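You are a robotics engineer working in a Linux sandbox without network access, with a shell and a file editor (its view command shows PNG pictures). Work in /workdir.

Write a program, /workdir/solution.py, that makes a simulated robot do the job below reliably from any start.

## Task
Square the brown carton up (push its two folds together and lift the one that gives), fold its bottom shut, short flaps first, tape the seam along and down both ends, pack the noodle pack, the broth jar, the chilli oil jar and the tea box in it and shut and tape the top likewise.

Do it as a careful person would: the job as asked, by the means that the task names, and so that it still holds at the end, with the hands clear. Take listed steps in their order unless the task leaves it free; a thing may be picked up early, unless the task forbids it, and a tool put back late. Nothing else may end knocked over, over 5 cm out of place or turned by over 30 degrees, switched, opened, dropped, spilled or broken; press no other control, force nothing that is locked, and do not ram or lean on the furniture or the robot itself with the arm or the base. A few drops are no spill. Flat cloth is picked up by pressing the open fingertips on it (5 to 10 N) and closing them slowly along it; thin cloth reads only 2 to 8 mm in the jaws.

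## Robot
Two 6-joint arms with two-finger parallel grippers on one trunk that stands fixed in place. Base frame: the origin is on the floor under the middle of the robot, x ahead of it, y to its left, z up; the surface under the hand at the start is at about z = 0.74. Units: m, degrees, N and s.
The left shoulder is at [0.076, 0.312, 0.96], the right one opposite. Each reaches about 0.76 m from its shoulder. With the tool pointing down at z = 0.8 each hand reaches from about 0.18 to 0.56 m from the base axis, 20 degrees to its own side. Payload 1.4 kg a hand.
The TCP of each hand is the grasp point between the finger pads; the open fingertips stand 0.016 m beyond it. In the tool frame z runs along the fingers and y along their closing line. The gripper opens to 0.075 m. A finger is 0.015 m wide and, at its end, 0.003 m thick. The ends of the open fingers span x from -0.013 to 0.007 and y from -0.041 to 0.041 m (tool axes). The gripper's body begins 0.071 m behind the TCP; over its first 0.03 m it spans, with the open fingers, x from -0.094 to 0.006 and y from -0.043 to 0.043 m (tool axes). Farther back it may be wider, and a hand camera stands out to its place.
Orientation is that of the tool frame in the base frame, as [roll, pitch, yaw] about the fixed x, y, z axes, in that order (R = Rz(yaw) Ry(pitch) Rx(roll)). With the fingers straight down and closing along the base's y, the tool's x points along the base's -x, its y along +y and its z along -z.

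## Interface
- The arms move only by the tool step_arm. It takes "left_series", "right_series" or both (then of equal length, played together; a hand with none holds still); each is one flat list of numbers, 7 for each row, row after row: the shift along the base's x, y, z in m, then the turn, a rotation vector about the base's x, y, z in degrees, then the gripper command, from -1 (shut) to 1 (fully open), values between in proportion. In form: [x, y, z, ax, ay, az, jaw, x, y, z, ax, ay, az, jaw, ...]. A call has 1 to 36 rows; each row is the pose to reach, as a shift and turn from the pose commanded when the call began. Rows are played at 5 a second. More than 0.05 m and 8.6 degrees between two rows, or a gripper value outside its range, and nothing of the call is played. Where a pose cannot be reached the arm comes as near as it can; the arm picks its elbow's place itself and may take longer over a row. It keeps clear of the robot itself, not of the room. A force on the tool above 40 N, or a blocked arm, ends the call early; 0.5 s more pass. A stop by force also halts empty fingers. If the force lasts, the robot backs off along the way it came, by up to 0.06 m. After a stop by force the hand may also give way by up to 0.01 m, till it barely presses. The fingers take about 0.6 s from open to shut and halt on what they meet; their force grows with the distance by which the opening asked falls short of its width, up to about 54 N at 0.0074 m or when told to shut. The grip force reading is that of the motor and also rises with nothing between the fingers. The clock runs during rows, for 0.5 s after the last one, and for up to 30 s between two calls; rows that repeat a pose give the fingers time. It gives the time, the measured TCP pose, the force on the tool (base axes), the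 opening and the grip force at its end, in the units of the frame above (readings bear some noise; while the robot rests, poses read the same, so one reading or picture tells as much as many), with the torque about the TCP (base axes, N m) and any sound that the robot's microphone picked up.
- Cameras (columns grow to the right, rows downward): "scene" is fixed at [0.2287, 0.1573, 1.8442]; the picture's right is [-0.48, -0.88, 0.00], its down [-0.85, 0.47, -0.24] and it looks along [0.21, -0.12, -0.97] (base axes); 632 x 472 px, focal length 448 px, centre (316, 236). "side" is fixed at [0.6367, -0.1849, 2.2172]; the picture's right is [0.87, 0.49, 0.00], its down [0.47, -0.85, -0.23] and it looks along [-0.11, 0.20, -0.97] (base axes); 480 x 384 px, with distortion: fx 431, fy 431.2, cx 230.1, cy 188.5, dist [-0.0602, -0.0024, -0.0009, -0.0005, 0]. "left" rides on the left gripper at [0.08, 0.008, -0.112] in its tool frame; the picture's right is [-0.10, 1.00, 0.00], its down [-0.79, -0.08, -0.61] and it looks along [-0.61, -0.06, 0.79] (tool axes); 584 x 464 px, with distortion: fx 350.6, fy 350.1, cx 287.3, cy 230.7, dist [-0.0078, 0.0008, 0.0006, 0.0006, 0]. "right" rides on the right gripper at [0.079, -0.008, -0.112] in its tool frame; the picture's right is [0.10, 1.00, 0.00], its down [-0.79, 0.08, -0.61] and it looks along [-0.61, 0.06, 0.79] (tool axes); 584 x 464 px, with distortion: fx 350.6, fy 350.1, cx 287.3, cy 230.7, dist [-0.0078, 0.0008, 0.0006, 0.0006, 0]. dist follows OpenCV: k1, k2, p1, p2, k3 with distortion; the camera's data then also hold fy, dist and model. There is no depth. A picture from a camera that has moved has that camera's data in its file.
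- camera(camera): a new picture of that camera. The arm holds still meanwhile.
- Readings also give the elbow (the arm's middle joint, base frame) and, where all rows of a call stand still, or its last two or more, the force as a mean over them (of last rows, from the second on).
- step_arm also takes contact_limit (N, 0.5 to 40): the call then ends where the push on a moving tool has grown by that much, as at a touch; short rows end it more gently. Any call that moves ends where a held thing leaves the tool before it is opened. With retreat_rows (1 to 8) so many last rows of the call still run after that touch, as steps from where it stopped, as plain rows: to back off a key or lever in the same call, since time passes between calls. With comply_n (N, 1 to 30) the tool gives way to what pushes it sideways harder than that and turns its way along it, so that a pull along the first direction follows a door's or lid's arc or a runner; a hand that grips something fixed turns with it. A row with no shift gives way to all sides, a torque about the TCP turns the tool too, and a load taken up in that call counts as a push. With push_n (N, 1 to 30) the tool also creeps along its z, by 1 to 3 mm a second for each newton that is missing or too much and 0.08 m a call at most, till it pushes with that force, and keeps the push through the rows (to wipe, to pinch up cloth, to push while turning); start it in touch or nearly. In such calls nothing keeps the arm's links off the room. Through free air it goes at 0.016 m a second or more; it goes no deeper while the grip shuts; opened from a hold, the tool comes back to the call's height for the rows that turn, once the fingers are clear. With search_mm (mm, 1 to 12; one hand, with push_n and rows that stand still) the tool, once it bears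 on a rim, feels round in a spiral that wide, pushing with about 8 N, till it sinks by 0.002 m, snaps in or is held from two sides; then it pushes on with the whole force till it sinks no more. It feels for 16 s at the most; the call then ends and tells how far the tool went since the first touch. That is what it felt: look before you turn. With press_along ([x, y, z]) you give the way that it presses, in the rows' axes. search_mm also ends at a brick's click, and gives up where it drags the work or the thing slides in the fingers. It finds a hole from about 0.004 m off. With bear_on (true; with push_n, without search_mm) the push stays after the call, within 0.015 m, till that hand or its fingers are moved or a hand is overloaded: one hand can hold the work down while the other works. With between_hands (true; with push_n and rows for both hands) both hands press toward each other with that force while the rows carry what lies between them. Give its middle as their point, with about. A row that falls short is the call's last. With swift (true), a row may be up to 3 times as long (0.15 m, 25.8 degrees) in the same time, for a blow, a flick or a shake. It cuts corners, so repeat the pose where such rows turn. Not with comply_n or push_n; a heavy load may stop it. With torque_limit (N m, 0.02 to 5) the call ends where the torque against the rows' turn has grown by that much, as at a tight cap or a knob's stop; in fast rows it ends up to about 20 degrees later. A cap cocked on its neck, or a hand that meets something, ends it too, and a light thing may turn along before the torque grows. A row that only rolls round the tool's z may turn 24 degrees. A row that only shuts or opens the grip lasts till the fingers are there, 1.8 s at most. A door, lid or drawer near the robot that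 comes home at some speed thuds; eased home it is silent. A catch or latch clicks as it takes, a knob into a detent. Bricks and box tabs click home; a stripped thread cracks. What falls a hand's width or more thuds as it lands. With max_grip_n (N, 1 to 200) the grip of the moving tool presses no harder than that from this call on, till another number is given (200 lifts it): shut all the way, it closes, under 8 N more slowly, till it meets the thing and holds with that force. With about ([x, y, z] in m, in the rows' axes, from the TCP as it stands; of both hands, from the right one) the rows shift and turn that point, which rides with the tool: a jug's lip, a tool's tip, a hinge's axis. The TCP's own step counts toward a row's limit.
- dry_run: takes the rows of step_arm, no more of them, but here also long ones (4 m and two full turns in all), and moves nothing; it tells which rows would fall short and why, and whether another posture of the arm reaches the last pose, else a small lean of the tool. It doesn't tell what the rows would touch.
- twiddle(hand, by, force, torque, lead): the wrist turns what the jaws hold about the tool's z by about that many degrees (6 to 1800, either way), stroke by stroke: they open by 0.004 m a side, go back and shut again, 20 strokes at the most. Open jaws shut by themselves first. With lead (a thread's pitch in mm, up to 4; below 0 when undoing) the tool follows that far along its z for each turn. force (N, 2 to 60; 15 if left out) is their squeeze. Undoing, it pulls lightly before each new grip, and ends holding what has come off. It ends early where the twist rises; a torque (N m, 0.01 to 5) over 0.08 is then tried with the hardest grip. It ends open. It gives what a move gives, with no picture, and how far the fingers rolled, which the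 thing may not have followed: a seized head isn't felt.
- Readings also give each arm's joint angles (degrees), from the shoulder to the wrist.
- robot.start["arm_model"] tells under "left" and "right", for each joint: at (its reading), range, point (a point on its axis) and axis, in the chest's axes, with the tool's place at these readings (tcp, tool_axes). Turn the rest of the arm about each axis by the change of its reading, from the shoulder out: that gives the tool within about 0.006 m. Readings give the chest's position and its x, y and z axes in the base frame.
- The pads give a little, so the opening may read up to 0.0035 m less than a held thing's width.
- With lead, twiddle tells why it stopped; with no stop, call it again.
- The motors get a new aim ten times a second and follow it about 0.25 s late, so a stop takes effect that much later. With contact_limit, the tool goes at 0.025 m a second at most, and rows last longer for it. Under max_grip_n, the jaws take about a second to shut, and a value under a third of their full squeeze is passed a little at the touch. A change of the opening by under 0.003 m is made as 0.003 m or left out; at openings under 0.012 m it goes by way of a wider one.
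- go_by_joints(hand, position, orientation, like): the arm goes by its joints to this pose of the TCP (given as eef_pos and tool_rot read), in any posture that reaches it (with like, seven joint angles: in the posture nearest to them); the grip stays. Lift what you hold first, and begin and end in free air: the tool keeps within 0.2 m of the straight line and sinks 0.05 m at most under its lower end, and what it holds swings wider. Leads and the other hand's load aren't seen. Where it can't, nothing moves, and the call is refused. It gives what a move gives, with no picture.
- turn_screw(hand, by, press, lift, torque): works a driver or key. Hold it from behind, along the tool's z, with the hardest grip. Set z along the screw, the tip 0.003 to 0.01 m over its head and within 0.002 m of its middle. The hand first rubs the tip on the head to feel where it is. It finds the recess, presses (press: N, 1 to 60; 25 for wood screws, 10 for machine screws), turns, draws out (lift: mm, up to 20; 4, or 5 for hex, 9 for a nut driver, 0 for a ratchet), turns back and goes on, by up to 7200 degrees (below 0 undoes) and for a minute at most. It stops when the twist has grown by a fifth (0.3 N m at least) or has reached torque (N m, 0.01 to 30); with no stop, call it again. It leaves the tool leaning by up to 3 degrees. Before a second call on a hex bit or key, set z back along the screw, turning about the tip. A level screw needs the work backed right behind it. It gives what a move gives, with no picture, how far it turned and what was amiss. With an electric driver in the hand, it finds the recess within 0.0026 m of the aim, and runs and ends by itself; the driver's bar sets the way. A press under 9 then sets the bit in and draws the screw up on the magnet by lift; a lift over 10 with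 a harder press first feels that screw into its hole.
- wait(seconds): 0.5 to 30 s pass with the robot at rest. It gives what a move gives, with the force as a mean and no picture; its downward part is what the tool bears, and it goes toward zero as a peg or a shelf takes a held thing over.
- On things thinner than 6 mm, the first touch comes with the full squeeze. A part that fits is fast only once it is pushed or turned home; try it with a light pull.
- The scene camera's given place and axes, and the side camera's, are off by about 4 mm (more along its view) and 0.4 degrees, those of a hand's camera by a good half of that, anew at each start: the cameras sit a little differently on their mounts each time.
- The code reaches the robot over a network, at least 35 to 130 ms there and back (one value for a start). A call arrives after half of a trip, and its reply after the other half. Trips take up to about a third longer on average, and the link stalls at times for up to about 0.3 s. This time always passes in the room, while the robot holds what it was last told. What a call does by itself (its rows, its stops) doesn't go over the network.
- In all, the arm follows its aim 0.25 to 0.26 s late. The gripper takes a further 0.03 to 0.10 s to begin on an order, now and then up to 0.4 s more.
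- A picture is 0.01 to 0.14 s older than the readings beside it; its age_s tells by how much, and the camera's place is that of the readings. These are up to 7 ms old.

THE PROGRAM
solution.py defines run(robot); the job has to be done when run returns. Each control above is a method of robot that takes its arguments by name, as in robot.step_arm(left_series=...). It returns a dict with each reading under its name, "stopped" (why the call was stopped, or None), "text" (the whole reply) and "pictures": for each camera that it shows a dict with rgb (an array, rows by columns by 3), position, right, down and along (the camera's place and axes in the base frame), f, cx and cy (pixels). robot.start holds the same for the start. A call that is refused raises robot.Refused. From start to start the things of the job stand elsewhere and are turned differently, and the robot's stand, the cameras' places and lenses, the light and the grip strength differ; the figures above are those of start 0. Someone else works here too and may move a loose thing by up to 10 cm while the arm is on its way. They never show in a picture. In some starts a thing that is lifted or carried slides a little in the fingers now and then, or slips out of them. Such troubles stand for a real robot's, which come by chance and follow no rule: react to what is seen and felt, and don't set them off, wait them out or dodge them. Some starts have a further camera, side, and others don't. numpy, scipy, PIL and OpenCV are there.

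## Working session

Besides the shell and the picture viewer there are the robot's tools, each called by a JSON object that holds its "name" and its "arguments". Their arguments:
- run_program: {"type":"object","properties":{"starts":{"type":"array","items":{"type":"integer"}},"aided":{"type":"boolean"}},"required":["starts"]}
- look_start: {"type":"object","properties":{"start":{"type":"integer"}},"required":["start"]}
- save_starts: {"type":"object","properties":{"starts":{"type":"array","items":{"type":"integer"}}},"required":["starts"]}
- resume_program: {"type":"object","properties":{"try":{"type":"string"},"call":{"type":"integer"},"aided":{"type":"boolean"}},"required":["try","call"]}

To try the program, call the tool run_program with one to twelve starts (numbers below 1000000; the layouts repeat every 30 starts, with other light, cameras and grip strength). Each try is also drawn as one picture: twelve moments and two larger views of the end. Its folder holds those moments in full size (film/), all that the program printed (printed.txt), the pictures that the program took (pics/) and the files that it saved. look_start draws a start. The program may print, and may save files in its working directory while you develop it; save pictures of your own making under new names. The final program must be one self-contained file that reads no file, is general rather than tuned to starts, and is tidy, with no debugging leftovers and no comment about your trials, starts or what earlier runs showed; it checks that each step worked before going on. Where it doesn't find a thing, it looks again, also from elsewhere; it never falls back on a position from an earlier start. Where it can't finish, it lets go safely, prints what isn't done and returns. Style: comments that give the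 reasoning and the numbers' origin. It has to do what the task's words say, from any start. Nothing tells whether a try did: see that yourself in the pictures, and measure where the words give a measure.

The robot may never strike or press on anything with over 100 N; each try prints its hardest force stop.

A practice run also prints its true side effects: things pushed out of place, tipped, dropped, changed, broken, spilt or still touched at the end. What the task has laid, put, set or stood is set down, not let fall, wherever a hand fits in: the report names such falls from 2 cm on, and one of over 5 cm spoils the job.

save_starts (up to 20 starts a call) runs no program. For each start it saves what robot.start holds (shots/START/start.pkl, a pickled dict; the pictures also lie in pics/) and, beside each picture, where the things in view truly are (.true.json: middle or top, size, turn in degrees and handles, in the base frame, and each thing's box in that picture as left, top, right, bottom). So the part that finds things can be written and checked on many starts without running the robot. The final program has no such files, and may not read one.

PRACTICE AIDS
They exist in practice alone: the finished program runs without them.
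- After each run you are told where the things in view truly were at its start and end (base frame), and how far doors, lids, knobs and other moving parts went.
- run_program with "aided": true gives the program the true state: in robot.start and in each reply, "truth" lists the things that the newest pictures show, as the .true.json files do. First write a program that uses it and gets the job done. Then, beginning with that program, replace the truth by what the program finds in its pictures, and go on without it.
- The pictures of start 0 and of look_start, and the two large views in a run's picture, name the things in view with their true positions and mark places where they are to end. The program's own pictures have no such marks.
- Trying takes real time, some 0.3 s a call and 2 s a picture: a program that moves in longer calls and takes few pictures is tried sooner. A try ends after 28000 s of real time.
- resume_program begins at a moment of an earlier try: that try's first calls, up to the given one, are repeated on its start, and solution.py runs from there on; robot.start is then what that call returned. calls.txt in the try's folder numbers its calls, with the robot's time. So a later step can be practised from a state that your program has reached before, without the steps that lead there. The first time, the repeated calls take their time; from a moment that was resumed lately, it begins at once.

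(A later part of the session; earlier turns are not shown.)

{"name": "run_program", "arguments": {"starts": [214,215,216,217,218,219,220,221,222,223,224,225]}}

```text
start 214: the program ran to its end; ended at 1282 s after 715 calls; force stops 0; side effects: none; picture: runs/106_start214/film.png
truly, at the start (base frame, m): brown carton middle [0.502, 0.085, 0.742], turned -97.0 degrees; noodle pack middle [0.478, 0.441, 0.761], turned 172.0 degrees; brown carton inside top [0.463, 0.091, 0.813], turned -97.0 degrees; broth jar middle [0.468, -0.203, 0.773], turned -142.0 degrees; chilli oil jar middle [0.624, -0.189, 0.769], turned -163.0 degrees; tea box middle [0.655, 0.252, 0.77], turned -87.0 degrees; brown carton left bottom flap middle [0.43, 0.135, 0.748], turned to 0.0 degrees (shut 90.0, open 0.0); brown carton front bottom flap middle [0.421, 0.096, 0.742], turned to 0.0 degrees (shut 90.0, open 0.0); red tape gun middle [0.526, -0.368, 0.769], turned -14.0 degrees; brown carton left wall middle [0.507, 0.125, 0.748], turned to 2.0 degrees (shut 90.0, open 0.0); brown carton back bottom flap middle [0.403, -0.043, 0.751], turned to 0.0 degrees (shut 90.0, open 0.0); brown carton right bottom flap middle [0.402, -0.083, 0.744], turned to -0.0 degrees (shut 90.0, open 0.0); brown carton back wall middle [0.484, -0.053, 0.751], turned to 178.0 degrees (shut 90.0, open 0.0); brown carton left top flap middle [0.584, 0.115, 0.748], turned to 0.0 degrees (shut 90.0, open 0.0); brown carton front top flap middle [0.583, 0.075, 0.742], turned to 0.0 degrees (shut 90.0, open 0.0); brown carton right wall middle [0.479, -0.093, 0.744], turned to 2.0 degrees (shut 90.0, open 0.0)
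truly, at the end (base frame, m): brown carton middle [0.521, 0.023, 0.787], turned -30.0 degrees; red tape gun middle [0.55, -0.37, 0.769], turned -12.0 degrees; brown carton back wall middle [0.444, -0.098, 0.787], turned to 87.8 degrees (shut 90.0, open 0.0); brown carton back top flap middle [0.462, -0.067, 0.833], turned to 90.3 degrees (shut 90.0, open 0.0)
truly, parts that move: brown carton left bottom flap turns from 90 (shut) to 0 (open) degrees: 0 at the start, 0 to 163.1 on the way, 89.9 at the end; brown carton front bottom flap turns from 90 (shut) to 0 (open) degrees: 0 at the start, 0 to 90.7 on the way, 90 at the end; brown carton left wall turns from 90 (shut) to 0 (open) degrees: 2 at the start, 2 to 135 on the way, 92.2 at the end; brown carton back bottom flap turns from 90 (shut) to 0 (open) degrees: 0 at the start, -16 to 90.9 on the way, 90 at the end; brown carton right bottom flap turns from 90 (shut) to 0 (open) degrees: -0 at the start, -0.1 to 163.6 on the way, 89.7 at the end; brown carton back wall turns from 90 (shut) to 0 (open) degrees: 178 at the start, 45 to 178 on the way, 87.8 at the end; brown carton left top flap turns from 90 (shut) to 0 (open) degrees: 0 at the start, 0 to 105.8 on the way, 90 at the end; brown carton front top flap turns from 90 (shut) to 0 (open) degrees: 0 at the start, 0 to 90.4 on the way, 90.3 at the end

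start 215: the program ran to its end; ended at 1257 s after 687 calls; force stops 0; side effects: none; picture: runs/106_start215/film.png
truly, at the start (base frame, m): brown carton middle [0.54, 0.168, 0.742], turned -99.0 degrees; noodle pack middle [0.491, 0.386, 0.761], turned 1.0 degrees; brown carton inside top [0.501, 0.174, 0.813], turned -99.0 degrees; broth jar middle [0.595, -0.118, 0.773], turned -20.0 degrees; chilli oil jar middle [0.684, -0.182, 0.769], turned 87.0 degrees; tea box middle [0.641, 0.407, 0.77], turned -4.0 degrees; brown carton left bottom flap middle [0.47, 0.22, 0.748], turned to 0.0 degrees (shut 90.0, open 0.0); brown carton front bottom flap middle [0.46, 0.181, 0.742], turned to 0.0 degrees (shut 90.0, open 0.0); brown carton left wall middle [0.546, 0.208, 0.748], turned to 2.0 degrees (shut 90.0, open 0.0); brown carton back bottom flap middle [0.438, 0.043, 0.751], turned to 0.0 degrees (shut 90.0, open 0.0); brown carton left top flap middle [0.623, 0.196, 0.748], turned to 0.0 degrees (shut 90.0, open 0.0); brown carton right bottom flap middle [0.436, 0.002, 0.744], turned to -0.0 degrees (shut 90.0, open 0.0); brown carton front top flap middle [0.62, 0.156, 0.742], turned to 0.0 degrees (shut 90.0, open 0.0); brown carton back wall middle [0.519, 0.03, 0.751], turned to 178.0 degrees (shut 90.0, open 0.0); brown carton right wall middle [0.512, -0.01, 0.744], turned to 2.0 degrees (shut 90.0, open 0.0); brown carton back top flap middle [0.599, 0.018, 0.751], turned to 0.0 degrees (shut 90.0, open 0.0)
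truly, at the end (base frame, m): brown carton middle [0.519, 0.021, 0.787], turned -30.0 degrees; brown carton back wall middle [0.442, -0.1, 0.787], turned to 87.7 degrees (shut 90.0, open 0.0); brown carton back top flap middle [0.46, -0.069, 0.833], turned to 90.3 degrees (shut 90.0, open 0.0); brown carton right top flap middle [0.547, -0.076, 0.829], turned to 90.0 degrees (shut 90.0, open 0.0); brown carton left top flap middle [0.414, -0.002, 0.829], turned to 90.0 degrees (shut 90.0, open 0.0)
truly, parts that move: brown carton left bottom flap turns from 90 (shut) to 0 (open) degrees: 0 at the start, 0 to 162.6 on the way, 89.9 at the end; brown carton front bottom flap turns from 90 (shut) to 0 (open) degrees: 0 at the start, 0 to 90.6 on the way, 90 at the end; brown carton left wall turns from 90 (shut) to 0 (open) degrees: 2 at the start, 2 to 135 on the way, 92.3 at the end; brown carton back bottom flap turns from 90 (shut) to 0 (open) degrees: 0 at the start, -16.2 to 90.9 on the way, 90 at the end; brown carton left top flap turns from 90 (shut) to 0 (open) degrees: 0 at the start, 0 to 105.8 on the way, 90 at the end; brown carton right bottom flap turns from 90 (shut) to 0 (open) degrees: -0 at the start, -0.1 to 163.5 on the way, 89.7 at the end; brown carton front top flap turns from 90 (shut) to 0 (open) degrees: 0 at the start, 0 to 90.4 on the way, 90.3 at the end; brown carton back wall turns from 90 (shut) to 0 (open) degrees: 178 at the start, 45 to 178 on the way, 87.7 at the end

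start 216: the program ran to its end; ended at 1206 s after 676 calls; force stops 0; side effects: none; picture: runs/106_start216/film.png
truly, at the start (base frame, m): brown carton middle [0.503, -0.028, 0.742], turned -93.0 degrees; noodle pack middle [0.414, 0.196, 0.761], turned -125.0 degrees; brown carton inside top [0.464, -0.026, 0.813], turned -93.0 degrees; broth jar middle [0.307, -0.221, 0.773], turned 61.0 degrees; chilli oil jar middle [0.522, -0.364, 0.769], turned 19.0 degrees; tea box middle [0.549, 0.252, 0.77], turned -24.0 degrees; brown carton back bottom flap middle [0.415, -0.163, 0.751], turned to 0.0 degrees (shut 90.0, open 0.0); brown carton back wall middle [0.496, -0.168, 0.751], turned to 178.0 degrees (shut 90.0, open 0.0); brown carton right wall middle [0.494, -0.208, 0.744], turned to 2.0 degrees (shut 90.0, open 0.0); brown carton front bottom flap middle [0.422, -0.023, 0.742], turned to 0.0 degrees (shut 90.0, open 0.0); brown carton right top flap middle [0.571, -0.212, 0.744], turned to -0.0 degrees (shut 90.0, open 0.0); brown carton left bottom flap middle [0.428, 0.016, 0.748], turned to 0.0 degrees (shut 90.0, open 0.0); brown carton back top flap middle [0.577, -0.172, 0.751], turned to 0.0 degrees (shut 90.0, open 0.0); brown carton left wall middle [0.505, 0.012, 0.748], turned to 2.0 degrees (shut 90.0, open 0.0); brown carton front top flap middle [0.585, -0.032, 0.742], turned to 0.0 degrees (shut 90.0, open 0.0); brown carton left top flap middle [0.583, 0.008, 0.748], turned to 0.0 degrees (shut 90.0, open 0.0)
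truly, at the end (base frame, m): brown carton middle [0.519, 0.023, 0.787], turned -30.0 degrees; red tape gun middle [0.527, -0.518, 0.769], turned 21.0 degrees; brown carton back wall middle [0.441, -0.098, 0.787], turned to 87.4 degrees (shut 90.0, open 0.0); brown carton back top flap middle [0.459, -0.067, 0.833], turned to 90.3 degrees (shut 90.0, open 0.0); brown carton right top flap middle [0.546, -0.075, 0.829], turned to 90.0 degrees (shut 90.0, open 0.0); brown carton left top flap middle [0.413, -0.001, 0.829], turned to 90.0 degrees (shut 90.0, open 0.0)
truly, parts that move: brown carton back bottom flap turns from 90 (shut) to 0 (open) degrees: 0 at the start, -18.4 to 90.9 on the way, 90 at the end; brown carton back wall turns from 90 (shut) to 0 (open) degrees: 178 at the start, 45 to 178 on the way, 87.4 at the end; brown carton right wall turns from 90 (shut) to 0 (open) degrees: 2 at the start, 2 to 135 on the way, 92.6 at the end; brown carton front bottom flap turns from 90 (shut) to 0 (open) degrees: 0 at the start, -1.9 to 90.6 on the way, 90 at the end; brown carton right top flap turns from 90 (shut) to 0 (open) degrees: -0 at the start, -0.1 to 105.2 on the way, 90 at the end; brown carton left bottom flap turns from 90 (shut) to 0 (open) degrees: 0 at the start, 0 to 163.1 on the way, 89.7 at the end; brown carton back top flap turns from 90 (shut) to 0 (open) degrees: 0 at the start, -1.3 to 90.3 on the way, 90.3 at the end; brown carton left wall turns from 90 (shut) to 0 (open) degrees: 2 at the start, 2 to 135 on the way, 92.6 at the end

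start 217: the program ran to its end; ended at 1200 s after 653 calls; force stops 0; side effects: none; picture: runs/106_start217/film.png
truly, at the start (base frame, m): brown carton middle [0.437, -0.039, 0.742], turned -94.0 degrees; noodle pack middle [0.593, 0.168, 0.761], turned -123.0 degrees; brown carton inside top [0.397, -0.036, 0.813], turned -94.0 degrees; broth jar middle [0.541, -0.354, 0.773], turned 19.0 degrees; chilli oil jar middle [0.643, -0.308, 0.769], turned 47.0 degrees; tea box middle [0.391, 0.272, 0.77], turned -21.0 degrees; brown carton back bottom flap middle [0.346, -0.172, 0.751], turned to 0.0 degrees (shut 90.0, open 0.0); brown carton back wall middle [0.427, -0.178, 0.751], turned to 178.0 degrees (shut 90.0, open 0.0); brown carton left bottom flap middle [0.362, 0.007, 0.748], turned to 0.0 degrees (shut 90.0, open 0.0); brown carton front bottom flap middle [0.355, -0.033, 0.742], turned to 0.0 degrees (shut 90.0, open 0.0); brown carton back top flap middle [0.508, -0.184, 0.751], turned to 0.0 degrees (shut 90.0, open 0.0); brown carton left wall middle [0.439, 0.001, 0.748], turned to 2.0 degrees (shut 90.0, open 0.0); brown carton front top flap middle [0.518, -0.044, 0.742], turned to 0.0 degrees (shut 90.0, open 0.0); brown carton left top flap middle [0.517, -0.004, 0.748], turned to 0.0 degrees (shut 90.0, open 0.0)
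truly, at the end (base frame, m): brown carton middle [0.517, 0.02, 0.787], turned -33.0 degrees; brown carton back wall middle [0.443, -0.103, 0.787], turned to 92.7 degrees (shut 90.0, open 0.0); brown carton back top flap middle [0.462, -0.074, 0.833], turned to 90.3 degrees (shut 90.0, open 0.0); red tape gun middle [0.605, -0.49, 0.769], turned -8.0 degrees; brown carton right top flap middle [0.542, -0.085, 0.829], turned to 90.0 degrees (shut 90.0, open 0.0); brown carton left wall middle [0.386, 0.02, 0.787], turned to 87.3 degrees (shut 90.0, open 0.0); brown carton left top flap middle [0.417, 0.002, 0.829], turned to 90.0 degrees (shut 90.0, open 0.0)
truly, parts that move: brown carton back bottom flap turns from 90 (shut) to 0 (open) degrees: 0 at the start, -16.8 to 90.9 on the way, 90 at the end; brown carton back wall turns from 90 (shut) to 0 (open) degrees: 178 at the start, 45 to 178 on the way, 92.7 at the end; brown carton left bottom flap turns from 90 (shut) to 0 (open) degrees: 0 at the start, 0 to 163.4 on the way, 89.7 at the end; brown carton front bottom flap turns from 90 (shut) to 0 (open) degrees: 0 at the start, -0.2 to 90.6 on the way, 90 at the end; brown carton back top flap turns from 90 (shut) to 0 (open) degrees: 0 at the start, -1.6 to 90.3 on the way, 90.3 at the end; brown carton left wall turns from 90 (shut) to 0 (open) degrees: 2 at the start, 2 to 135 on the way, 87.3 at the end; brown carton front top flap turns from 90 (shut) to 0 (open) degrees: 0 at the start, -0.3 to 90.4 on the way, 90.3 at the end; brown carton left top flap turns from 90 (shut) to 0 (open) degrees: 0 at the start, 0 to 106.5 on the way, 90 at the end

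start 218: the program ran to its end; ended at 1228 s after 641 calls; force stops 0; side effects: none; picture: runs/106_start218/film.png
truly, at the start (base frame, m): brown carton middle [0.464, -0.006, 0.742], turned -108.0 degrees; noodle pack middle [0.472, 0.235, 0.761], turned 154.0 degrees; brown carton inside top [0.426, 0.006, 0.813], turned -108.0 degrees; broth jar middle [0.714, -0.299, 0.773], turned 90.0 degrees; chilli oil jar middle [0.319, -0.308, 0.769], turned 107.0 degrees; tea box middle [0.641, 0.062, 0.77], turned -159.0 degrees; brown carton right bottom flap middle [0.334, -0.153, 0.744], turned to -0.0 degrees (shut 90.0, open 0.0); brown carton back bottom flap middle [0.343, -0.114, 0.751], turned to 0.0 degrees (shut 90.0, open 0.0); brown carton back wall middle [0.421, -0.139, 0.751], turned to 178.0 degrees (shut 90.0, open 0.0); brown carton left bottom flap middle [0.403, 0.056, 0.748], turned to 0.0 degrees (shut 90.0, open 0.0); brown carton front bottom flap middle [0.387, 0.019, 0.742], turned to 0.0 degrees (shut 90.0, open 0.0); brown carton back top flap middle [0.498, -0.164, 0.751], turned to 0.0 degrees (shut 90.0, open 0.0); brown carton left wall middle [0.476, 0.032, 0.748], turned to 2.0 degrees (shut 90.0, open 0.0); brown carton left top flap middle [0.55, 0.008, 0.748], turned to 0.0 degrees (shut 90.0, open 0.0); brown carton front top flap middle [0.541, -0.031, 0.742], turned to 0.0 degrees (shut 90.0, open 0.0)
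truly, at the end (base frame, m): brown carton middle [0.518, 0.022, 0.787], turned -30.0 degrees; brown carton back wall middle [0.44, -0.099, 0.787], turned to 87.4 degrees (shut 90.0, open 0.0); brown carton back top flap middle [0.458, -0.068, 0.833], turned to 90.3 degrees (shut 90.0, open 0.0); brown carton right top flap middle [0.546, -0.075, 0.829], turned to 90.0 degrees (shut 90.0, open 0.0)
truly, parts that move: brown carton right bottom flap turns from 90 (shut) to 0 (open) degrees: -0 at the start, -0 to 163.8 on the way, 89.7 at the end; brown carton back bottom flap turns from 90 (shut) to 0 (open) degrees: 0 at the start, -18.3 to 90.9 on the way, 90 at the end; brown carton back wall turns from 90 (shut) to 0 (open) degrees: 178 at the start, 45 to 178 on the way, 87.4 at the end; brown carton left bottom flap turns from 90 (shut) to 0 (open) degrees: 0 at the start, 0 to 162.9 on the way, 89.7 at the end; brown carton front bottom flap turns from 90 (shut) to 0 (open) degrees: 0 at the start, -0.1 to 90.6 on the way, 90 at the end; brown carton back top flap turns from 90 (shut) to 0 (open) degrees: 0 at the start, -0.3 to 90.3 on the way, 90.3 at the end; brown carton left wall turns from 90 (shut) to 0 (open) degrees: 2 at the start, 2 to 135 on the way, 92.6 at the end; brown carton left top flap turns from 90 (shut) to 0 (open) degrees: 0 at the start, 0 to 105.8 on the way, 90 at the end

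start 219: the program ran to its end; ended at 1256 s after 696 calls; force stops 0; side effects: none; picture: runs/106_start219/film.png
truly, at the start (base frame, m): brown carton middle [0.517, 0.062, 0.742], turned -114.0 degrees; noodle pack middle [0.414, 0.301, 0.761], turned -66.0 degrees; brown carton inside top [0.481, 0.079, 0.813], turned -114.0 degrees; broth jar middle [0.43, -0.247, 0.773], turned 56.0 degrees; chilli oil jar middle [0.649, -0.144, 0.769], turned 29.0 degrees; tea box middle [0.571, 0.25, 0.77], turned -2.0 degrees; brown carton left bottom flap middle [0.463, 0.131, 0.748], turned to 0.0 degrees (shut 90.0, open 0.0); brown carton front bottom flap middle [0.443, 0.096, 0.742], turned to 0.0 degrees (shut 90.0, open 0.0); brown carton left wall middle [0.534, 0.099, 0.748], turned to 2.0 degrees (shut 90.0, open 0.0); brown carton back bottom flap middle [0.385, -0.032, 0.751], turned to 0.0 degrees (shut 90.0, open 0.0); brown carton left top flap middle [0.604, 0.067, 0.748], turned to 0.0 degrees (shut 90.0, open 0.0); brown carton right bottom flap middle [0.372, -0.07, 0.744], turned to -0.0 degrees (shut 90.0, open 0.0); brown carton back wall middle [0.46, -0.065, 0.751], turned to 178.0 degrees (shut 90.0, open 0.0); brown carton front top flap middle [0.591, 0.029, 0.742], turned to 0.0 degrees (shut 90.0, open 0.0); brown carton right wall middle [0.443, -0.102, 0.744], turned to 2.0 degrees (shut 90.0, open 0.0); brown carton back top flap middle [0.534, -0.099, 0.751], turned to 0.0 degrees (shut 90.0, open 0.0)
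truly, at the end (base frame, m): brown carton middle [0.527, 0.026, 0.787], turned -31.0 degrees; brown carton back wall middle [0.448, -0.094, 0.787], turned to 87.5 degrees (shut 90.0, open 0.0); brown carton back top flap middle [0.466, -0.063, 0.833], turned to 90.3 degrees (shut 90.0, open 0.0); brown carton left wall middle [0.391, 0.023, 0.787], turned to 92.5 degrees (shut 90.0, open 0.0)
truly, parts that move: brown carton left bottom flap turns from 90 (shut) to 0 (open) degrees: 0 at the start, 0 to 162.8 on the way, 89.7 at the end; brown carton front bottom flap turns from 90 (shut) to 0 (open) degrees: 0 at the start, 0 to 90.6 on the way, 90 at the end; brown carton left wall turns from 90 (shut) to 0 (open) degrees: 2 at the start, 2 to 135 on the way, 92.5 at the end; brown carton back bottom flap turns from 90 (shut) to 0 (open) degrees: 0 at the start, -15.8 to 90.9 on the way, 90 at the end; brown carton left top flap turns from 90 (shut) to 0 (open) degrees: 0 at the start, 0 to 106.7 on the way, 90 at the end; brown carton right bottom flap turns from 90 (shut) to 0 (open) degrees: -0 at the start, -0 to 164 on the way, 89.7 at the end; brown carton back wall turns from 90 (shut) to 0 (open) degrees: 178 at the start, 45 to 178 on the way, 87.5 at the end; brown carton front top flap turns from 90 (shut) to 0 (open) degrees: 0 at the start, -0.1 to 90.4 on the way, 90.3 at the end

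start 220: the program ran to its end; ended at 1326 s after 739 calls; force stops 0; side effects: none; picture: runs/106_start220/film.png
truly, at the start (base frame, m): brown carton middle [0.45, 0.213, 0.742], turned -106.0 degrees; noodle pack middle [0.611, 0.362, 0.761], turned 163.0 degrees; brown carton inside top [0.412, 0.223, 0.813], turned -106.0 degrees; broth jar middle [0.642, -0.124, 0.773], turned -130.0 degrees; chilli oil jar middle [0.508, -0.128, 0.769], turned -75.0 degrees; tea box middle [0.655, 0.204, 0.77], turned -46.0 degrees; brown carton front bottom flap middle [0.372, 0.235, 0.742], turned to 0.0 degrees (shut 90.0, open 0.0); brown carton left bottom flap middle [0.386, 0.272, 0.748], turned to 0.0 degrees (shut 90.0, open 0.0); brown carton back bottom flap middle [0.334, 0.1, 0.751], turned to 0.0 degrees (shut 90.0, open 0.0); brown carton left wall middle [0.461, 0.251, 0.748], turned to 2.0 degrees (shut 90.0, open 0.0); red tape gun middle [0.436, -0.304, 0.769], turned -19.0 degrees; brown carton back wall middle [0.412, 0.078, 0.751], turned to 178.0 degrees (shut 90.0, open 0.0); brown carton left top flap middle [0.535, 0.23, 0.748], turned to 0.0 degrees (shut 90.0, open 0.0); brown carton front top flap middle [0.528, 0.191, 0.742], turned to 0.0 degrees (shut 90.0, open 0.0); brown carton back top flap middle [0.49, 0.056, 0.751], turned to 0.0 degrees (shut 90.0, open 0.0); brown carton right top flap middle [0.476, 0.018, 0.744], turned to -0.0 degrees (shut 90.0, open 0.0)
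truly, at the end (base frame, m): brown carton middle [0.52, 0.021, 0.787], turned -30.0 degrees; red tape gun middle [0.444, -0.306, 0.769], turned -18.0 degrees; brown carton back wall middle [0.443, -0.1, 0.787], turned to 87.7 degrees (shut 90.0, open 0.0); brown carton back top flap middle [0.461, -0.069, 0.833], turned to 90.3 degrees (shut 90.0, open 0.0); brown carton right top flap middle [0.548, -0.077, 0.829], turned to 90.0 degrees (shut 90.0, open 0.0); brown carton left top flap middle [0.415, -0.002, 0.829], turned to 90.0 degrees (shut 90.0, open 0.0)
truly, parts that move: brown carton front bottom flap turns from 90 (shut) to 0 (open) degrees: 0 at the start, 0 to 90.6 on the way, 90 at the end; brown carton left bottom flap turns from 90 (shut) to 0 (open) degrees: 0 at the start, 0 to 163 on the way, 89.7 at the end; brown carton back bottom flap turns from 90 (shut) to 0 (open) degrees: 0 at the start, -16.1 to 90.9 on the way, 90 at the end; brown carton left wall turns from 90 (shut) to 0 (open) degrees: 2 at the start, 2 to 135 on the way, 92.3 at the end; brown carton back wall turns from 90 (shut) to 0 (open) degrees: 178 at the start, 45 to 178 on the way, 87.7 at the end; brown carton left top flap turns from 90 (shut) to 0 (open) degrees: 0 at the start, 0 to 106.8 on the way, 90 at the end; brown carton front top flap turns from 90 (shut) to 0 (open) degrees: 0 at the start, -0.3 to 90.4 on the way, 90.3 at the end; brown carton back top flap turns from 90 (shut) to 0 (open) degrees: 0 at the start, -0.7 to 90.3 on the way, 90.3 at the end

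start 221: the program ran to its end; ended at 1300 s after 708 calls; force stops 0; side effects: none; picture: runs/106_start221/film.png
truly, at the start (base frame, m): noodle pack middle [0.508, 0.181, 0.761], turned -151.0 degrees; brown carton inside top [0.473, -0.014, 0.813], turned 165.0 degrees; broth jar middle [0.702, -0.092, 0.773], turned -52.0 degrees; chilli oil jar middle [0.469, -0.247, 0.769], turned -166.0 degrees; tea box middle [0.565, 0.315, 0.77], turned 55.0 degrees; red tape gun middle [0.517, -0.434, 0.769], turned 19.0 degrees; brown carton back top flap middle [0.307, -0.095, 0.751], turned to 0.0 degrees (shut 90.0, open 0.0)
truly, at the end (base frame, m): brown carton middle [0.514, 0.02, 0.787], turned -34.0 degrees; red tape gun middle [0.527, -0.428, 0.769], turned 20.0 degrees; brown carton back wall middle [0.44, -0.103, 0.787], turned to 92.7 degrees (shut 90.0, open 0.0); brown carton back top flap middle [0.459, -0.073, 0.833], turned to 90.3 degrees (shut 90.0, open 0.0); brown carton right top flap middle [0.539, -0.085, 0.829], turned to 90.0 degrees (shut 90.0, open 0.0)
truly, parts that move: brown carton back top flap turns from 90 (shut) to 0 (open) degrees: 0 at the start, -1 to 90.4 on the way, 90.3 at the end; brown carton front top flap turns from 90 (shut) to 0 (open) degrees: 0 at the start, -0.5 to 90.3 on the way, 90.3 at the end; brown carton left top flap turns from 90 (shut) to 0 (open) degrees: 0 at the start, 0 to 106.7 on the way, 90 at the end; brown carton right top flap turns from 90 (shut) to 0 (open) degrees: -0 at the start, -0.5 to 105.1 on the way, 90 at the end; brown carton back bottom flap turns from 90 (shut) to 0 (open) degrees: 0 at the start, -16.7 to 90.9 on the way, 90 at the end; brown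 carton back wall turns from 90 (shut) to 0 (open) degrees: 178 at the start, 45 to 178 on the way, 92.7 at the end; brown carton front bottom flap turns from 90 (shut) to 0 (open) degrees: 0 at the start, 0 to 90.6 on the way, 90 at the end; brown carton left bottom flap turns from 90 (shut) to 0 (open) degrees: 0 at the start, 0 to 162.5 on the way, 89.7 at the end

start 222: the program ran to its end; ended at 1177 s after 644 calls; force stops 0; side effects: none; picture: runs/106_start222/film.png
truly, at the start (base frame, m): noodle pack middle [0.476, 0.274, 0.761], turned 170.0 degrees; brown carton inside top [0.317, -0.109, 0.813], turned -86.0 degrees; broth jar middle [0.598, 0.008, 0.773], turned 108.0 degrees; chilli oil jar middle [0.69, -0.345, 0.769], turned 19.0 degrees; tea box middle [0.688, 0.245, 0.77], turned -68.0 degrees; brown carton back wall middle [0.367, -0.245, 0.751], turned to 178.0 degrees (shut 90.0, open 0.0); brown carton back bottom flap middle [0.286, -0.251, 0.751], turned to 0.0 degrees (shut 90.0, open 0.0); brown carton back top flap middle [0.448, -0.239, 0.751], turned to 0.0 degrees (shut 90.0, open 0.0); brown carton front bottom flap middle [0.275, -0.112, 0.742], turned to 0.0 degrees (shut 90.0, open 0.0); brown carton left wall middle [0.353, -0.066, 0.748], turned to 2.0 degrees (shut 90.0, open 0.0); brown carton left bottom flap middle [0.276, -0.072, 0.748], turned to 0.0 degrees (shut 90.0, open 0.0); brown carton front top flap middle [0.437, -0.1, 0.742], turned to 0.0 degrees (shut 90.0, open 0.0); brown carton left top flap middle [0.43, -0.06, 0.748], turned to 0.0 degrees (shut 90.0, open 0.0); red tape gun middle [0.435, -0.458, 0.769], turned 5.0 degrees
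truly, at the end (base frame, m): brown carton middle [0.521, 0.016, 0.787], turned -33.0 degrees; red tape gun middle [0.436, -0.457, 0.769], turned 5.0 degrees; brown carton back wall middle [0.44, -0.103, 0.787], turned to 87.9 degrees (shut 90.0, open 0.0); brown carton back top flap middle [0.459, -0.073, 0.833], turned to 90.3 degrees (shut 90.0, open 0.0); brown carton right top flap middle [0.545, -0.083, 0.829], turned to 90.0 degrees (shut 90.0, open 0.0); brown carton left top flap middle [0.416, -0.004, 0.829], turned to 90.0 degrees (shut 90.0, open 0.0)
truly, parts that move: brown carton back wall turns from 90 (shut) to 0 (open) degrees: 178 at the start, 45 to 178 on the way, 87.9 at the end; brown carton back bottom flap turns from 90 (shut) to 0 (open) degrees: 0 at the start, -13.8 to 90.9 on the way, 90 at the end; brown carton back top flap turns from 90 (shut) to 0 (open) degrees: 0 at the start, -1.5 to 90.3 on the way, 90.3 at the end; brown carton front bottom flap turns from 90 (shut) to 0 (open) degrees: 0 at the start, 0 to 90.6 on the way, 90 at the end; brown carton left wall turns from 90 (shut) to 0 (open) degrees: 2 at the start, 2 to 135 on the way, 92.1 at the end; brown carton left bottom flap turns from 90 (shut) to 0 (open) degrees: 0 at the start, 0 to 163.5 on the way, 89.7 at the end; brown carton front top flap turns from 90 (shut) to 0 (open) degrees: 0 at the start, 0 to 90.4 on the way, 90.3 at the end; brown carton left top flap turns from 90 (shut) to 0 (open) degrees: 0 at the start, 0 to 105.8 on the way, 90 at the end

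start 223: the program ran to its end; ended at 700 s after 355 calls; force stops 0; side effects: none; picture: runs/106_start223/film.png
truly, at the start (base frame, m): noodle pack middle [0.35, 0.31, 0.761], turned 17.0 degrees; brown carton inside top [0.499, 0.112, 0.813], turned -165.0 degrees; broth jar middle [0.485, -0.205, 0.773], turned 42.0 degrees; chilli oil jar middle [0.712, -0.144, 0.769], turned -132.0 degrees; tea box middle [0.639, 0.349, 0.77], turned 161.0 degrees; red tape gun middle [0.597, -0.405, 0.769], turned 7.0 degrees
truly, at the end (base frame, m): brown carton middle [0.445, -0.107, 0.856], turned -31.0 degrees; noodle pack middle [0.3, 0.438, 0.761], turned -70.0 degrees; brown carton inside top [0.483, -0.046, 0.896], turned -31.0 degrees; broth jar middle [0.296, -0.434, 0.773], turned 114.0 degrees; chilli oil jar middle [0.38, -0.434, 0.769], turned 121.0 degrees; tea box middle [0.639, 0.349, 0.77], turned 161.0 degrees; red tape gun middle [0.381, -0.319, 0.769], turned 131.0 degrees; brown carton front bottom flap middle [0.464, -0.076, 0.902], turned to 90.5 degrees (shut 90.0, open 0.0); brown carton front top flap middle [0.446, -0.106, 0.775], turned to 1.5 degrees (shut 90.0, open 0.0); brown carton right bottom flap middle [0.545, -0.085, 0.893], turned to 98.6 degrees (shut 90.0, open 0.0); brown carton left wall middle [0.384, 0.014, 0.856], turned to 92.5 degrees (shut 90.0, open 0.0); brown carton left bottom flap middle [0.415, -0.003, 0.893], turned to 98.4 degrees (shut 90.0, open 0.0); brown carton right wall middle [0.576, -0.102, 0.856], turned to 92.5 degrees (shut 90.0, open 0.0); brown carton back bottom flap middle [0.496, -0.011, 0.902], turned to 90.5 degrees (shut 90.0, open 0.0)
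truly, parts that move: brown carton back bottom flap turns from 90 (shut) to 0 (open) degrees: 0 at the start, -14.5 to 90.9 on the way, 90.5 at the end; brown carton right bottom flap turns from 90 (shut) to 0 (open) degrees: -0 at the start, -0.1 to 162.7 on the way, 98.6 at the end; brown carton front bottom flap turns from 90 (shut) to 0 (open) degrees: 0 at the start, -0.1 to 90.6 on the way, 90.5 at the end; brown carton left bottom flap turns from 90 (shut) to 0 (open) degrees: 0 at the start, 0 to 162.3 on the way, 98.4 at the end; brown carton right top flap turns from 90 (shut) to 0 (open) degrees: -0 at the start, -0.1 to -0 on the way, -0.1 at the end; brown carton back wall turns from 90 (shut) to 0 (open) degrees: 178 at the start, 45 to 178 on the way, 87.5 at the end; brown carton left wall turns from 90 (shut) to 0 (open) degrees: 2 at the start, 2 to 135 on the way, 92.5 at the end; brown carton front top flap turns from 90 (shut) to 0 (open) degrees: 0 at the start, -0.1 to 6 on the way, 1.5 at the end
Stopped, because there is no room for the tape gun. Not done: turn the carton over; pack the goods; fold the short top flaps; fold the long top flaps; tape the top; put the tape gun back

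start 224: the program ran to its end; ended at 1496 s after 810 calls; force stops 0; side effects: none; picture: runs/106_start224/film.png
truly, at the start (base frame, m): noodle pack middle [0.52, 0.389, 0.761], turned -94.0 degrees; brown carton inside top [0.544, 0.147, 0.813], turned 155.0 degrees; broth jar middle [0.472, -0.12, 0.773], turned 109.0 degrees; chilli oil jar middle [0.657, -0.098, 0.769], turned -44.0 degrees; tea box middle [0.62, 0.395, 0.77], turned 103.0 degrees; brown carton right bottom flap middle [0.396, 0.256, 0.744], turned to -0.0 degrees (shut 90.0, open 0.0); brown carton back bottom flap middle [0.434, 0.243, 0.751], turned to 0.0 degrees (shut 90.0, open 0.0); brown carton right wall middle [0.363, 0.186, 0.744], turned to 2.0 degrees (shut 90.0, open 0.0)
truly, at the end (base frame, m): brown carton middle [0.52, 0.016, 0.787], turned -31.0 degrees; brown carton back wall middle [0.443, -0.106, 0.787], turned to 88.4 degrees (shut 90.0, open 0.0); brown carton back top flap middle [0.461, -0.075, 0.833], turned to 90.3 degrees (shut 90.0, open 0.0); brown carton right top flap middle [0.547, -0.083, 0.829], turned to 90.0 degrees (shut 90.0, open 0.0)
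truly, parts that move: brown carton right bottom flap turns from 90 (shut) to 0 (open) degrees: -0 at the start, -0.1 to 162.3 on the way, 89.7 at the end; brown carton back bottom flap turns from 90 (shut) to 0 (open) degrees: 0 at the start, -16.2 to 90.9 on the way, 90 at the end; brown carton right wall turns from 90 (shut) to 0 (open) degrees: 2 at the start, 2 to 93.2 on the way, 91.7 at the end; brown carton back wall turns from 90 (shut) to 0 (open) degrees: 178 at the start, 45 to 178 on the way, 88.4 at the end; brown carton right top flap turns from 90 (shut) to 0 (open) degrees: -0 at the start, -0.1 to 105 on the way, 90 at the end; brown carton back top flap turns from 90 (shut) to 0 (open) degrees: 0 at the start, -0.5 to 90.3 on the way, 90.3 at the end; brown carton front bottom flap turns from 90 (shut) to 0 (open) degrees: 0 at the start, -0.6 to 90.7 on the way, 90 at the end; brown carton left bottom flap turns from 90 (shut) to 0 (open) degrees: 0 at the start, 0 to 163.4 on the way, 89.9 at the end

start 225: the program ran to its end; ended at 827 s after 431 calls; force stops 0; side effects: none; picture: runs/106_start225/film.png
truly, at the start (base frame, m): brown carton middle [0.449, 0.086, 0.742], turned -65.0 degrees; noodle pack middle [0.467, 0.285, 0.761], turned 29.0 degrees; brown carton inside top [0.413, 0.069, 0.813], turned -65.0 degrees; broth jar middle [0.675, 0.015, 0.773], turned 65.0 degrees; chilli oil jar middle [0.517, -0.244, 0.769], turned -36.0 degrees; tea box middle [0.639, 0.271, 0.77], turned -28.0 degrees; brown carton front bottom flap middle [0.375, 0.051, 0.742], turned to 0.0 degrees (shut 90.0, open 0.0); brown carton back bottom flap middle [0.434, -0.076, 0.751], turned to 0.0 degrees (shut 90.0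, open 0.0); brown carton left bottom flap middle [0.362, 0.089, 0.748], turned to 0.0 degrees (shut 90.0, open 0.0); brown carton right bottom flap middle [0.455, -0.11, 0.744], turned to -0.0 degrees (shut 90.0, open 0.0); brown carton left wall middle [0.432, 0.122, 0.748], turned to 2.0 degrees (shut 90.0, open 0.0); brown carton back wall middle [0.508, -0.041, 0.751], turned to 178.0 degrees (shut 90.0, open 0.0); brown carton left top flap middle [0.502, 0.155, 0.748], turned to 0.0 degrees (shut 90.0, open 0.0); brown carton front top flap middle [0.522, 0.12, 0.742], turned to 0.0 degrees (shut 90.0, open 0.0); brown carton back top flap middle [0.582, -0.007, 0.751], turned to 0.0 degrees (shut 90.0, open 0.0)
truly, at the end (base frame, m): brown carton middle [0.428, 0.002, 0.787], turned -88.0 degrees; noodle pack middle [0.384, 0.017, 0.77], turned 86.0 degrees; brown carton inside top [0.357, 0.0, 0.748], turned -88.0 degrees; broth jar middle [0.675, 0.015, 0.773], turned 65.0 degrees; chilli oil jar middle [0.594, -0.38, 0.769], turned -56.0 degrees; tea box middle [0.639, 0.271, 0.77], turned -28.0 degrees; red tape gun middle [0.411, -0.454, 0.769], turned -180.0 degrees; brown carton left top flap middle [0.353, 0.114, 0.865], turned to 1.3 degrees (shut 90.0, open 0.0); brown carton right top flap middle [0.36, -0.109, 0.865], turned to -0.0 degrees (shut 90.0, open 0.0); brown carton left wall middle [0.353, 0.115, 0.787], turned to 91.8 degrees (shut 90.0, open 0.0); brown carton right wall middle [0.359, -0.109, 0.787], turned to 91.8 degrees (shut 90.0, open 0.0); brown carton back top flap middle [0.285, 0.003, 0.869], turned to 0.5 degrees (shut 90.0, open 0.0); brown carton left bottom flap middle [0.353, 0.079, 0.746], turned to 91.2 degrees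 (shut 90.0, open 0.0); brown carton right bottom flap middle [0.36, -0.073, 0.747], turned to 91.8 degrees (shut 90.0, open 0.0); brown carton front top flap middle [0.428, 0.002, 0.869], turned to 1.2 degrees (shut 90.0, open 0.0)
truly, parts that move: brown carton front bottom flap turns from 90 (shut) to 0 (open) degrees: 0 at the start, 0 to 90.9 on the way, 90.5 at the end; brown carton back bottom flap turns from 90 (shut) to 0 (open) degrees: 0 at the start, -16.3 to 91 on the way, 90.5 at the end; brown carton left bottom flap turns from 90 (shut) to 0 (open) degrees: 0 at the start, 0 to 162.8 on the way, 91.2 at the end; brown carton right bottom flap turns from 90 (shut) to 0 (open) degrees: -0 at the start, -0.1 to 163.1 on the way, 91.8 at the end; brown carton left wall turns from 90 (shut) to 0 (open) degrees: 2 at the start, 2 to 135 on the way, 91.8 at the end; brown carton back wall turns from 90 (shut) to 0 (open) degrees: 178 at the start, 45 to 178 on the way, 88.2 at the end; brown carton left top flap turns from 90 (shut) to 0 (open) degrees: 0 at the start, 0 to 3.7 on the way, 1.3 at the end; brown carton front top flap turns from 90 (shut) to 0 (open) degrees: 0 at the start, 0 to 6.2 on the way, 1.2 at the end
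Stopped, because a path is too abrupt for the arm. Not done: pack the goods; fold the short top flaps; fold the long top flaps; tape the top; put the tape gun back
```

```bash
cd /workdir
tail -12 runs/106_start223/calls.txt; tail -12 runs/106_start225/calls.txt; ls runs/106_start223 runs/106_start225 | head -30; grep -n "abrupt" -B42 -A32 src/b_motion.py | sed -n 1,110p
```

```text
344 688.3 s step_arm
345 689.5 s step_arm
346 691.1 s step_arm
347 693.1 s step_arm
348 694.5 s step_arm
349 694.6 s camera
350 694.8 s camera
351 695.0 s camera
352 695.1 s camera
353 695.2 s camera
354 697.7 s step_arm
355 700.3 s step_arm
420 810.1 s step_arm
421 810.2 s camera
422 810.4 s camera
423 810.5 s camera
424 812.0 s step_arm
425 817.2 s step_arm
426 818.4 s step_arm
427 819.6 s step_arm
428 820.8 s step_arm
429 821.0 s camera
430 823.0 s step_arm
431 827.2 s step_arm
runs/106_start223:
calls.txt
film
film.png
pics
printed.txt
solution.py

runs/106_start225:
calls.txt
film
film.png
pics
printed.txt
solution.py
178-        self.cmd = p, R = self.read
179-        shift, twist = row[-1][0] - p, turn_of(row[-1][1] @ R.T)
180-        return [(*row[:-1], (p + k * shift, turn(k * twist) @ R)) for k in np.linspace(0, 1, 7)[1:-1]]
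181-
182-    def go(self, *stops, **how):
183-        return self.rig.go({self: stops}, **how)
184-
185-
186-class To:
187-    """A stop on a path: a pose, or joint angles to swing to; what is left out stays as it was."""
188-
189-    def __init__(self, p=None, R=None, push=None, jaw=None, speed=0.15, spin=35, time=None, q=None):
190-        self.p, self.R, self.push, self.jaw, self.q = p, R, push, jaw, q
191-        self.speed, self.spin, self.time = speed, spin, time
192-
193-
194-def opening(width):
195-    """The jaw command for an opening in m."""
196-    return float(np.clip(width / 0.0375 - 1, -1, 1))
197-
198-
199-class Rig:
200-    """The robot with its two hands."""
201-
202-    def __init__(self, robot):
203-        self.robot, self.reading = robot, robot.start
204-        self.hands = self.left, self.right = Hand(self, 'left'), Hand(self, 'right')
205-        self.heard = ''             # the replies to the last path, which name its sounds
206-
207-    def go(self, paths, rest=0.2, **options):
208-        """Play the hands' paths together; False if the robot stopped them."""
209-        plans = {h: h.path(*stops) for h, stops in paths.items()}
210-        duration = max(t for _, t in plans.values())
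211-        count = int(np.ceil(duration * 5 - 1e-6))
212-        for _ in range(8):
213-            times = duration * np.arange(1, count + 1) / count
214-            rows = {h: h.rows([f(t) for t in times]) for h, (f, _) in plans.items()}
215-            excess = max(self.longest_step(h, r) for h, r in rows.items())
216-            if excess <= 1:
217-                break
218-            count = int(np.ceil(count * min(excess * 1.05, 2)))
219-        else:
220:            raise Stuck('a path is too abrupt for the arm')
221-        still = int(round(rest * 5))
222-        return self.play({h: r + r[-1:] * still for h, r in rows.items()}, **options)
223-
224-    @staticmethod
225-    def longest_step(hand, rows):
226-        """The longest step between rows, as a share of what the robot takes (0.05 m, 8.6 degrees)."""
227-        poses = [hand.cmd] + [r[-1] for r in rows]
228-        return max(max(norm(b[0] - a[0]) / 0.048, norm(turn_of(b[1] @ a[1].T)) / 8.2)
229-                   for a, b in zip(poses, poses[1:]))
230-
231-    def play(self, rows, **options):
232-        self.heard = ''
233-        while all(rows.values()):
234-            # A call's turns count from its start, so it must not turn by half a circle or more.
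235-            count = min(36, *map(len, rows.values()))
236-            while any(norm(turn_of(row[-1][1] @ h.cmd[1].T)) > 150 for h, r in rows.items() for row in r[:count]):
237-                count -= 1
238-            series = {}
239-            for h, r in rows.items():
240-                p0, R0 = h.cmd
241-                series[h.side + '_series'] = [float(x) for _, _, jaw, _, _, (p, R) in r[:count]
242-                                              for x in (*(p - p0), *turn_of(R @ R0.T), jaw)]
243-                h.q, h.push, h.jaw, h.lead, h.sag, h.cmd = r[count - 1]
244-            self.reading = self.robot.step_arm(**series, **options)
245-            self.heard += self.reading['text']
246-            stop = self.reading['stopped'] or ''
247-            if stop:
248-                # At a stop the robot gives up the commands of both arms, also of one that stood still.
249-                length = max(map(len, rows.values()))
250-                rows = {h: rows.get(h, [(h.q, h.push, h.jaw, h.lead, h.sag, h.cmd)] * length) for h in self.hands}
251-            if any(f'({h.side} hand): the held thing left' in stop and not h.held for h in rows):
252-                # The robot takes card that was between open fingers for a load: go on from there.
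```

```bash
cd /workdir && sed -n '/^def retrying/,/^def put_back/p' src/g_handle.py src/j_tape.py | head -150; grep -n "no room" src/*.py; sed -n '/^def work_area/,/^def pick/p' src/g_handle.py
```

```text
def retrying(scene, hand, thing, step):
    """Repeat a step with a thing until it says that it is done; find the thing anew after a mishap."""
    for _ in range(8):
        try:
            if step():
                return
        except (Slipped, Lost):
            forget_load(hand)
            hand.point = TCP
            hand.go(To(hand.aim + 0.03 * Z, push=0 * Z, jaw=1))
            scene.rest(hand)
            if thing in scene.goods:
                thing.rests = [UPRIGHT, TOPPLED]
            scene.find([thing], [scene.shoot(c) for c in scene.fixed + [scene.cameras[hand.side]]], [hand])
    raise Stuck(f'the {thing.name} cannot be handled')


def carry_out(scene, hand, thing, plan):
    start, grasp, end = plan
    if not pick(scene, hand, thing, start, grasp):
        return False
    put_down(scene, hand, end, grasp)
    return True


def plan_pick(scene, hand, thing, wanted):
    room = scene.room(hand, thing, back=beyond(thing))
    return next(((pose, grasp) for grasp in wanted
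                 for merit, pose in [easiest(room, alike(thing, thing.pose()), grasp)] if merit > 9), None)


def plan_detour(scene, hand, thing, area):
    """Where a toppled thing cannot be brought to its place: a move that stands it up, or readies it for that."""
    if thing.upright:
        return None
    near, fingers = vec(0.45, 0.3 * hand.sign), Ry(-45) @ -Z
    # Lying with its top toward the robot, it is taken at 45 degrees and set down at 45 the other way.
    righting = [Grasp(-0.009 * fingers, tool(fingers, side * cross(fingers, Y)), thing.size[1]) for side in (1, -1)]
    return plan_staging(scene, hand, thing, [], near, area) or plan_staging(scene, hand, thing, righting, near, area, False)


def take(scene, hand, thing, wanted, near, area=()):
    """Get a thing into the hand in a wanted grasp, setting it down near a point first if need be."""
    plan = plan_pick(scene, hand, thing, wanted)
    if plan:
        return pick(scene, hand, thing, *plan)
    plan = plan_staging(scene, hand, thing, wanted, near, area) or plan_detour(scene, hand, thing, area)
    if not plan:
        raise scene.out_of_reach('the ' + thing.name)
    carry_out(scene, hand, thing, plan)
    return False


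def hand_for(scene, thing):
    """The packets stand on the left, the jars and the gun on the right."""
    return scene.left if thing.period in (90, 180) else scene.right


def work_area(scene):
    """Where carton and hands will go: squared, turned over, swung round, taped, and pulled in."""
    carton, heights = scene.carton, (0.6, 0.9)
    area = [block((0.18, 0.56), (-0.365, 0.365), heights), block((0.3, 0.47), (-0.385, 0.385), heights),
            drum(*FLAT_AT[:2], heights, 0.47), drum(0.6, -0.125, heights, 0.2), drum(*TAPE_AT[:2], heights, 0.34)]
    if carton.state[SHEAR] < 20:
        corners = np.vstack(carton.parts()) - carton.centre
        area.append(np.vstack([level(c, z) + 1.1 * corners for c in (carton.centre, FLAT_AT) for z in heights]))
    return [Solid(part) for part in area]


def packing_grasps(thing):
    """From above and shallow, so that the hand fits into the carton: (tilt, off the middle, depth)."""
    tilt, off, depth = {'noodle pack': (-3, 0.018, 0.004), 'broth jar': (10, 0, 0.015),
                        'chilli oil jar': (11, 0, 0.01), 'tea box': (12, 0, 0.01)}[thing.name]
    return [Grasp(vec(off, 0, thing.size[2] / 2 - depth), tool(Ry(-tilt) @ -Z, -X), thing.size[1])]


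def in_area(thing, pose, area):
    return any(s.gap(placed([thing.dots], *pose)[0], 0) < -0.008 for s in area)


def plan_aside(scene, thing, area):
    hand = hand_for(scene, thing)
    if thing is scene.gun:
        # Where the jars have taken all the room, it goes back to a place that it came from.
        plans = (plan_move(scene, hand, thing, [pose], beyond(thing, pose)) for pose in thing.taken[::-1]
                 if fits(scene, thing, pose) and not in_area(thing, pose, area))
        return plan_staging(scene, hand, thing, [], vec(0.42, -0.45), area) or next(filter(None, plans), None)
    # Best is a place near the robot, from which it can later be taken from straight above.
    near = vec(0.3, 0.45 * hand.sign)
    return (plan_staging(scene, hand, thing, packing_grasps(thing), near, area)
            or plan_staging(scene, hand, thing, [], near, area) or plan_detour(scene, hand, thing, area))


def clear_away(scene):
    """Move the things that stand where the carton will be worked on to the sides."""
    area = work_area(scene)
    for _ in range(12):
        things = [scene.gun] + sorted((t for t in scene.goods if t in scene.known), key=lambda t: t.centre[0])
        things = [t for t in things if in_area(t, t.pose(), area)]
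        if not things:
            return
        thing = next((t for t in things if plan_aside(scene, t, area)), None)
        if not thing:
            raise Stuck(f'there is no room for the {things[0].name}')

        def step():
            plan = plan_aside(scene, thing, area)
            return not plan or carry_out(scene, hand_for(scene, thing), thing, plan)
        retrying(scene, hand_for(scene, thing), thing, step)
    raise Stuck('the table cannot be cleared')




# ---------------------------------------------------------------- taping

# With the camera toward the gun's nose the wrist has slack all along the seam.
TAPING_GRASP = Grasp(HANDLE, tool(Ry(-15) @ -Z, X), 0.022)


def hold_shut(scene, lid):
    """The left hand comes down astride the long flaps' edges; whether it has pressed both shut."""
    left = scene.left
    left.point = TIP
    scene.reach({left: (lid.at(0.04, 0, 0.085), leaning(lid.along, 40))}, jaw=opening(0.06))
    left.go(To(lid.at(0.04, 0, 0.04), speed=0.05), To(lid.at(0.04, 0, 0.025), push=-9 * Z, jaw=opening(0.044)),
            To(lid.at(0.04, 0, 0.008), push=-16 * Z, jaw=opening(0.032), speed=0.04), rest=0.6)
    nshow('astride',left); note(cstate())
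    return norm(cross(left.at - left.aim, lid.along)) < 0.013       # along the seam they may slide


class Taping:
    """One pass of the gun: up the right end, along the seam and down the left end.

    The tape rips audibly as it comes off the roll, and snaps when the roller gets 8 cm from where
    it last stuck. It sticks only on shut flaps, and within 15 mm of the seam.
    """

    WALL, TOP = HALF[1] + 0.013, 0.017          # for the roller's middle; it is 22 mm thick

    def __init__(self, scene):
        self.scene, self.hand, self.lid = scene, scene.right, Lid(scene.carton)
        self.aside = 0                          # how far the arm errs across the seam
        self.holds = False                      # whether tape has got onto the flaps
        # The top's tape goes down to the bottom's, at half the wall's height. Pressed on, the roller
        # ends 7 mm under its aim at the first end and 3 mm over it at the second.
        self.low = (-0.029, -0.041) if scene.carton.posture == 'upright' else (-0.05, -0.055)

    @property
    def position(self):
src/g_handle.py:300:            raise Stuck(f'there is no room for the {things[0].name}')
def work_area(scene):
    """Where carton and hands will go: squared, turned over, swung round, taped, and pulled in."""
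    carton, heights = scene.carton, (0.6, 0.9)
    area = [block((0.18, 0.56), (-0.365, 0.365), heights), block((0.3, 0.47), (-0.385, 0.385), heights),
            drum(*FLAT_AT[:2], heights, 0.47), drum(0.6, -0.125, heights, 0.2), drum(*TAPE_AT[:2], heights, 0.34)]
    if carton.state[SHEAR] < 20:
        corners = np.vstack(carton.parts()) - carton.centre
        area.append(np.vstack([level(c, z) + 1.1 * corners for c in (carton.centre, FLAT_AT) for z in heights]))
    return [Solid(part) for part in area]


def packing_grasps(thing):
    """From above and shallow, so that the hand fits into the carton: (tilt, off the middle, depth)."""
    tilt, off, depth = {'noodle pack': (-3, 0.018, 0.004), 'broth jar': (10, 0, 0.015),
                        'chilli oil jar': (11, 0, 0.01), 'tea box': (12, 0, 0.01)}[thing.name]
    return [Grasp(vec(off, 0, thing.size[2] / 2 - depth), tool(Ry(-tilt) @ -Z, -X), thing.size[1])]


def in_area(thing, pose, area):
    return any(s.gap(placed([thing.dots], *pose)[0], 0) < -0.008 for s in area)


def plan_aside(scene, thing, area):
    hand = hand_for(scene, thing)
    if thing is scene.gun:
        # Where the jars have taken all the room, it goes back to a place that it came from.
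        plans = (plan_move(scene, hand, thing, [pose], beyond(thing, pose)) for pose in thing.taken[::-1]
                 if fits(scene, thing, pose) and not in_area(thing, pose, area))
        return plan_staging(scene, hand, thing, [], vec(0.42, -0.45), area) or next(filter(None, plans), None)
    # Best is a place near the robot, from which it can later be taken from straight above.
    near = vec(0.3, 0.45 * hand.sign)
    return (plan_staging(scene, hand, thing, packing_grasps(thing), near, area)
            or plan_staging(scene, hand, thing, [], near, area) or plan_detour(scene, hand, thing, area))


def clear_away(scene):
    """Move the things that stand where the carton will be worked on to the sides."""
    area = work_area(scene)
    for _ in range(12):
        things = [scene.gun] + sorted((t for t in scene.goods if t in scene.known), key=lambda t: t.centre[0])
        things = [t for t in things if in_area(t, t.pose(), area)]
        if not things:
            return
        thing = next((t for t in things if plan_aside(scene, t, area)), None)
        if not thing:
            raise Stuck(f'there is no room for the {things[0].name}')

        def step():
            plan = plan_aside(scene, thing, area)
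            return not plan or carry_out(scene, hand_for(scene, thing), thing, plan)
        retrying(scene, hand_for(scene, thing), thing, step)
    raise Stuck('the table cannot be cleared')
```

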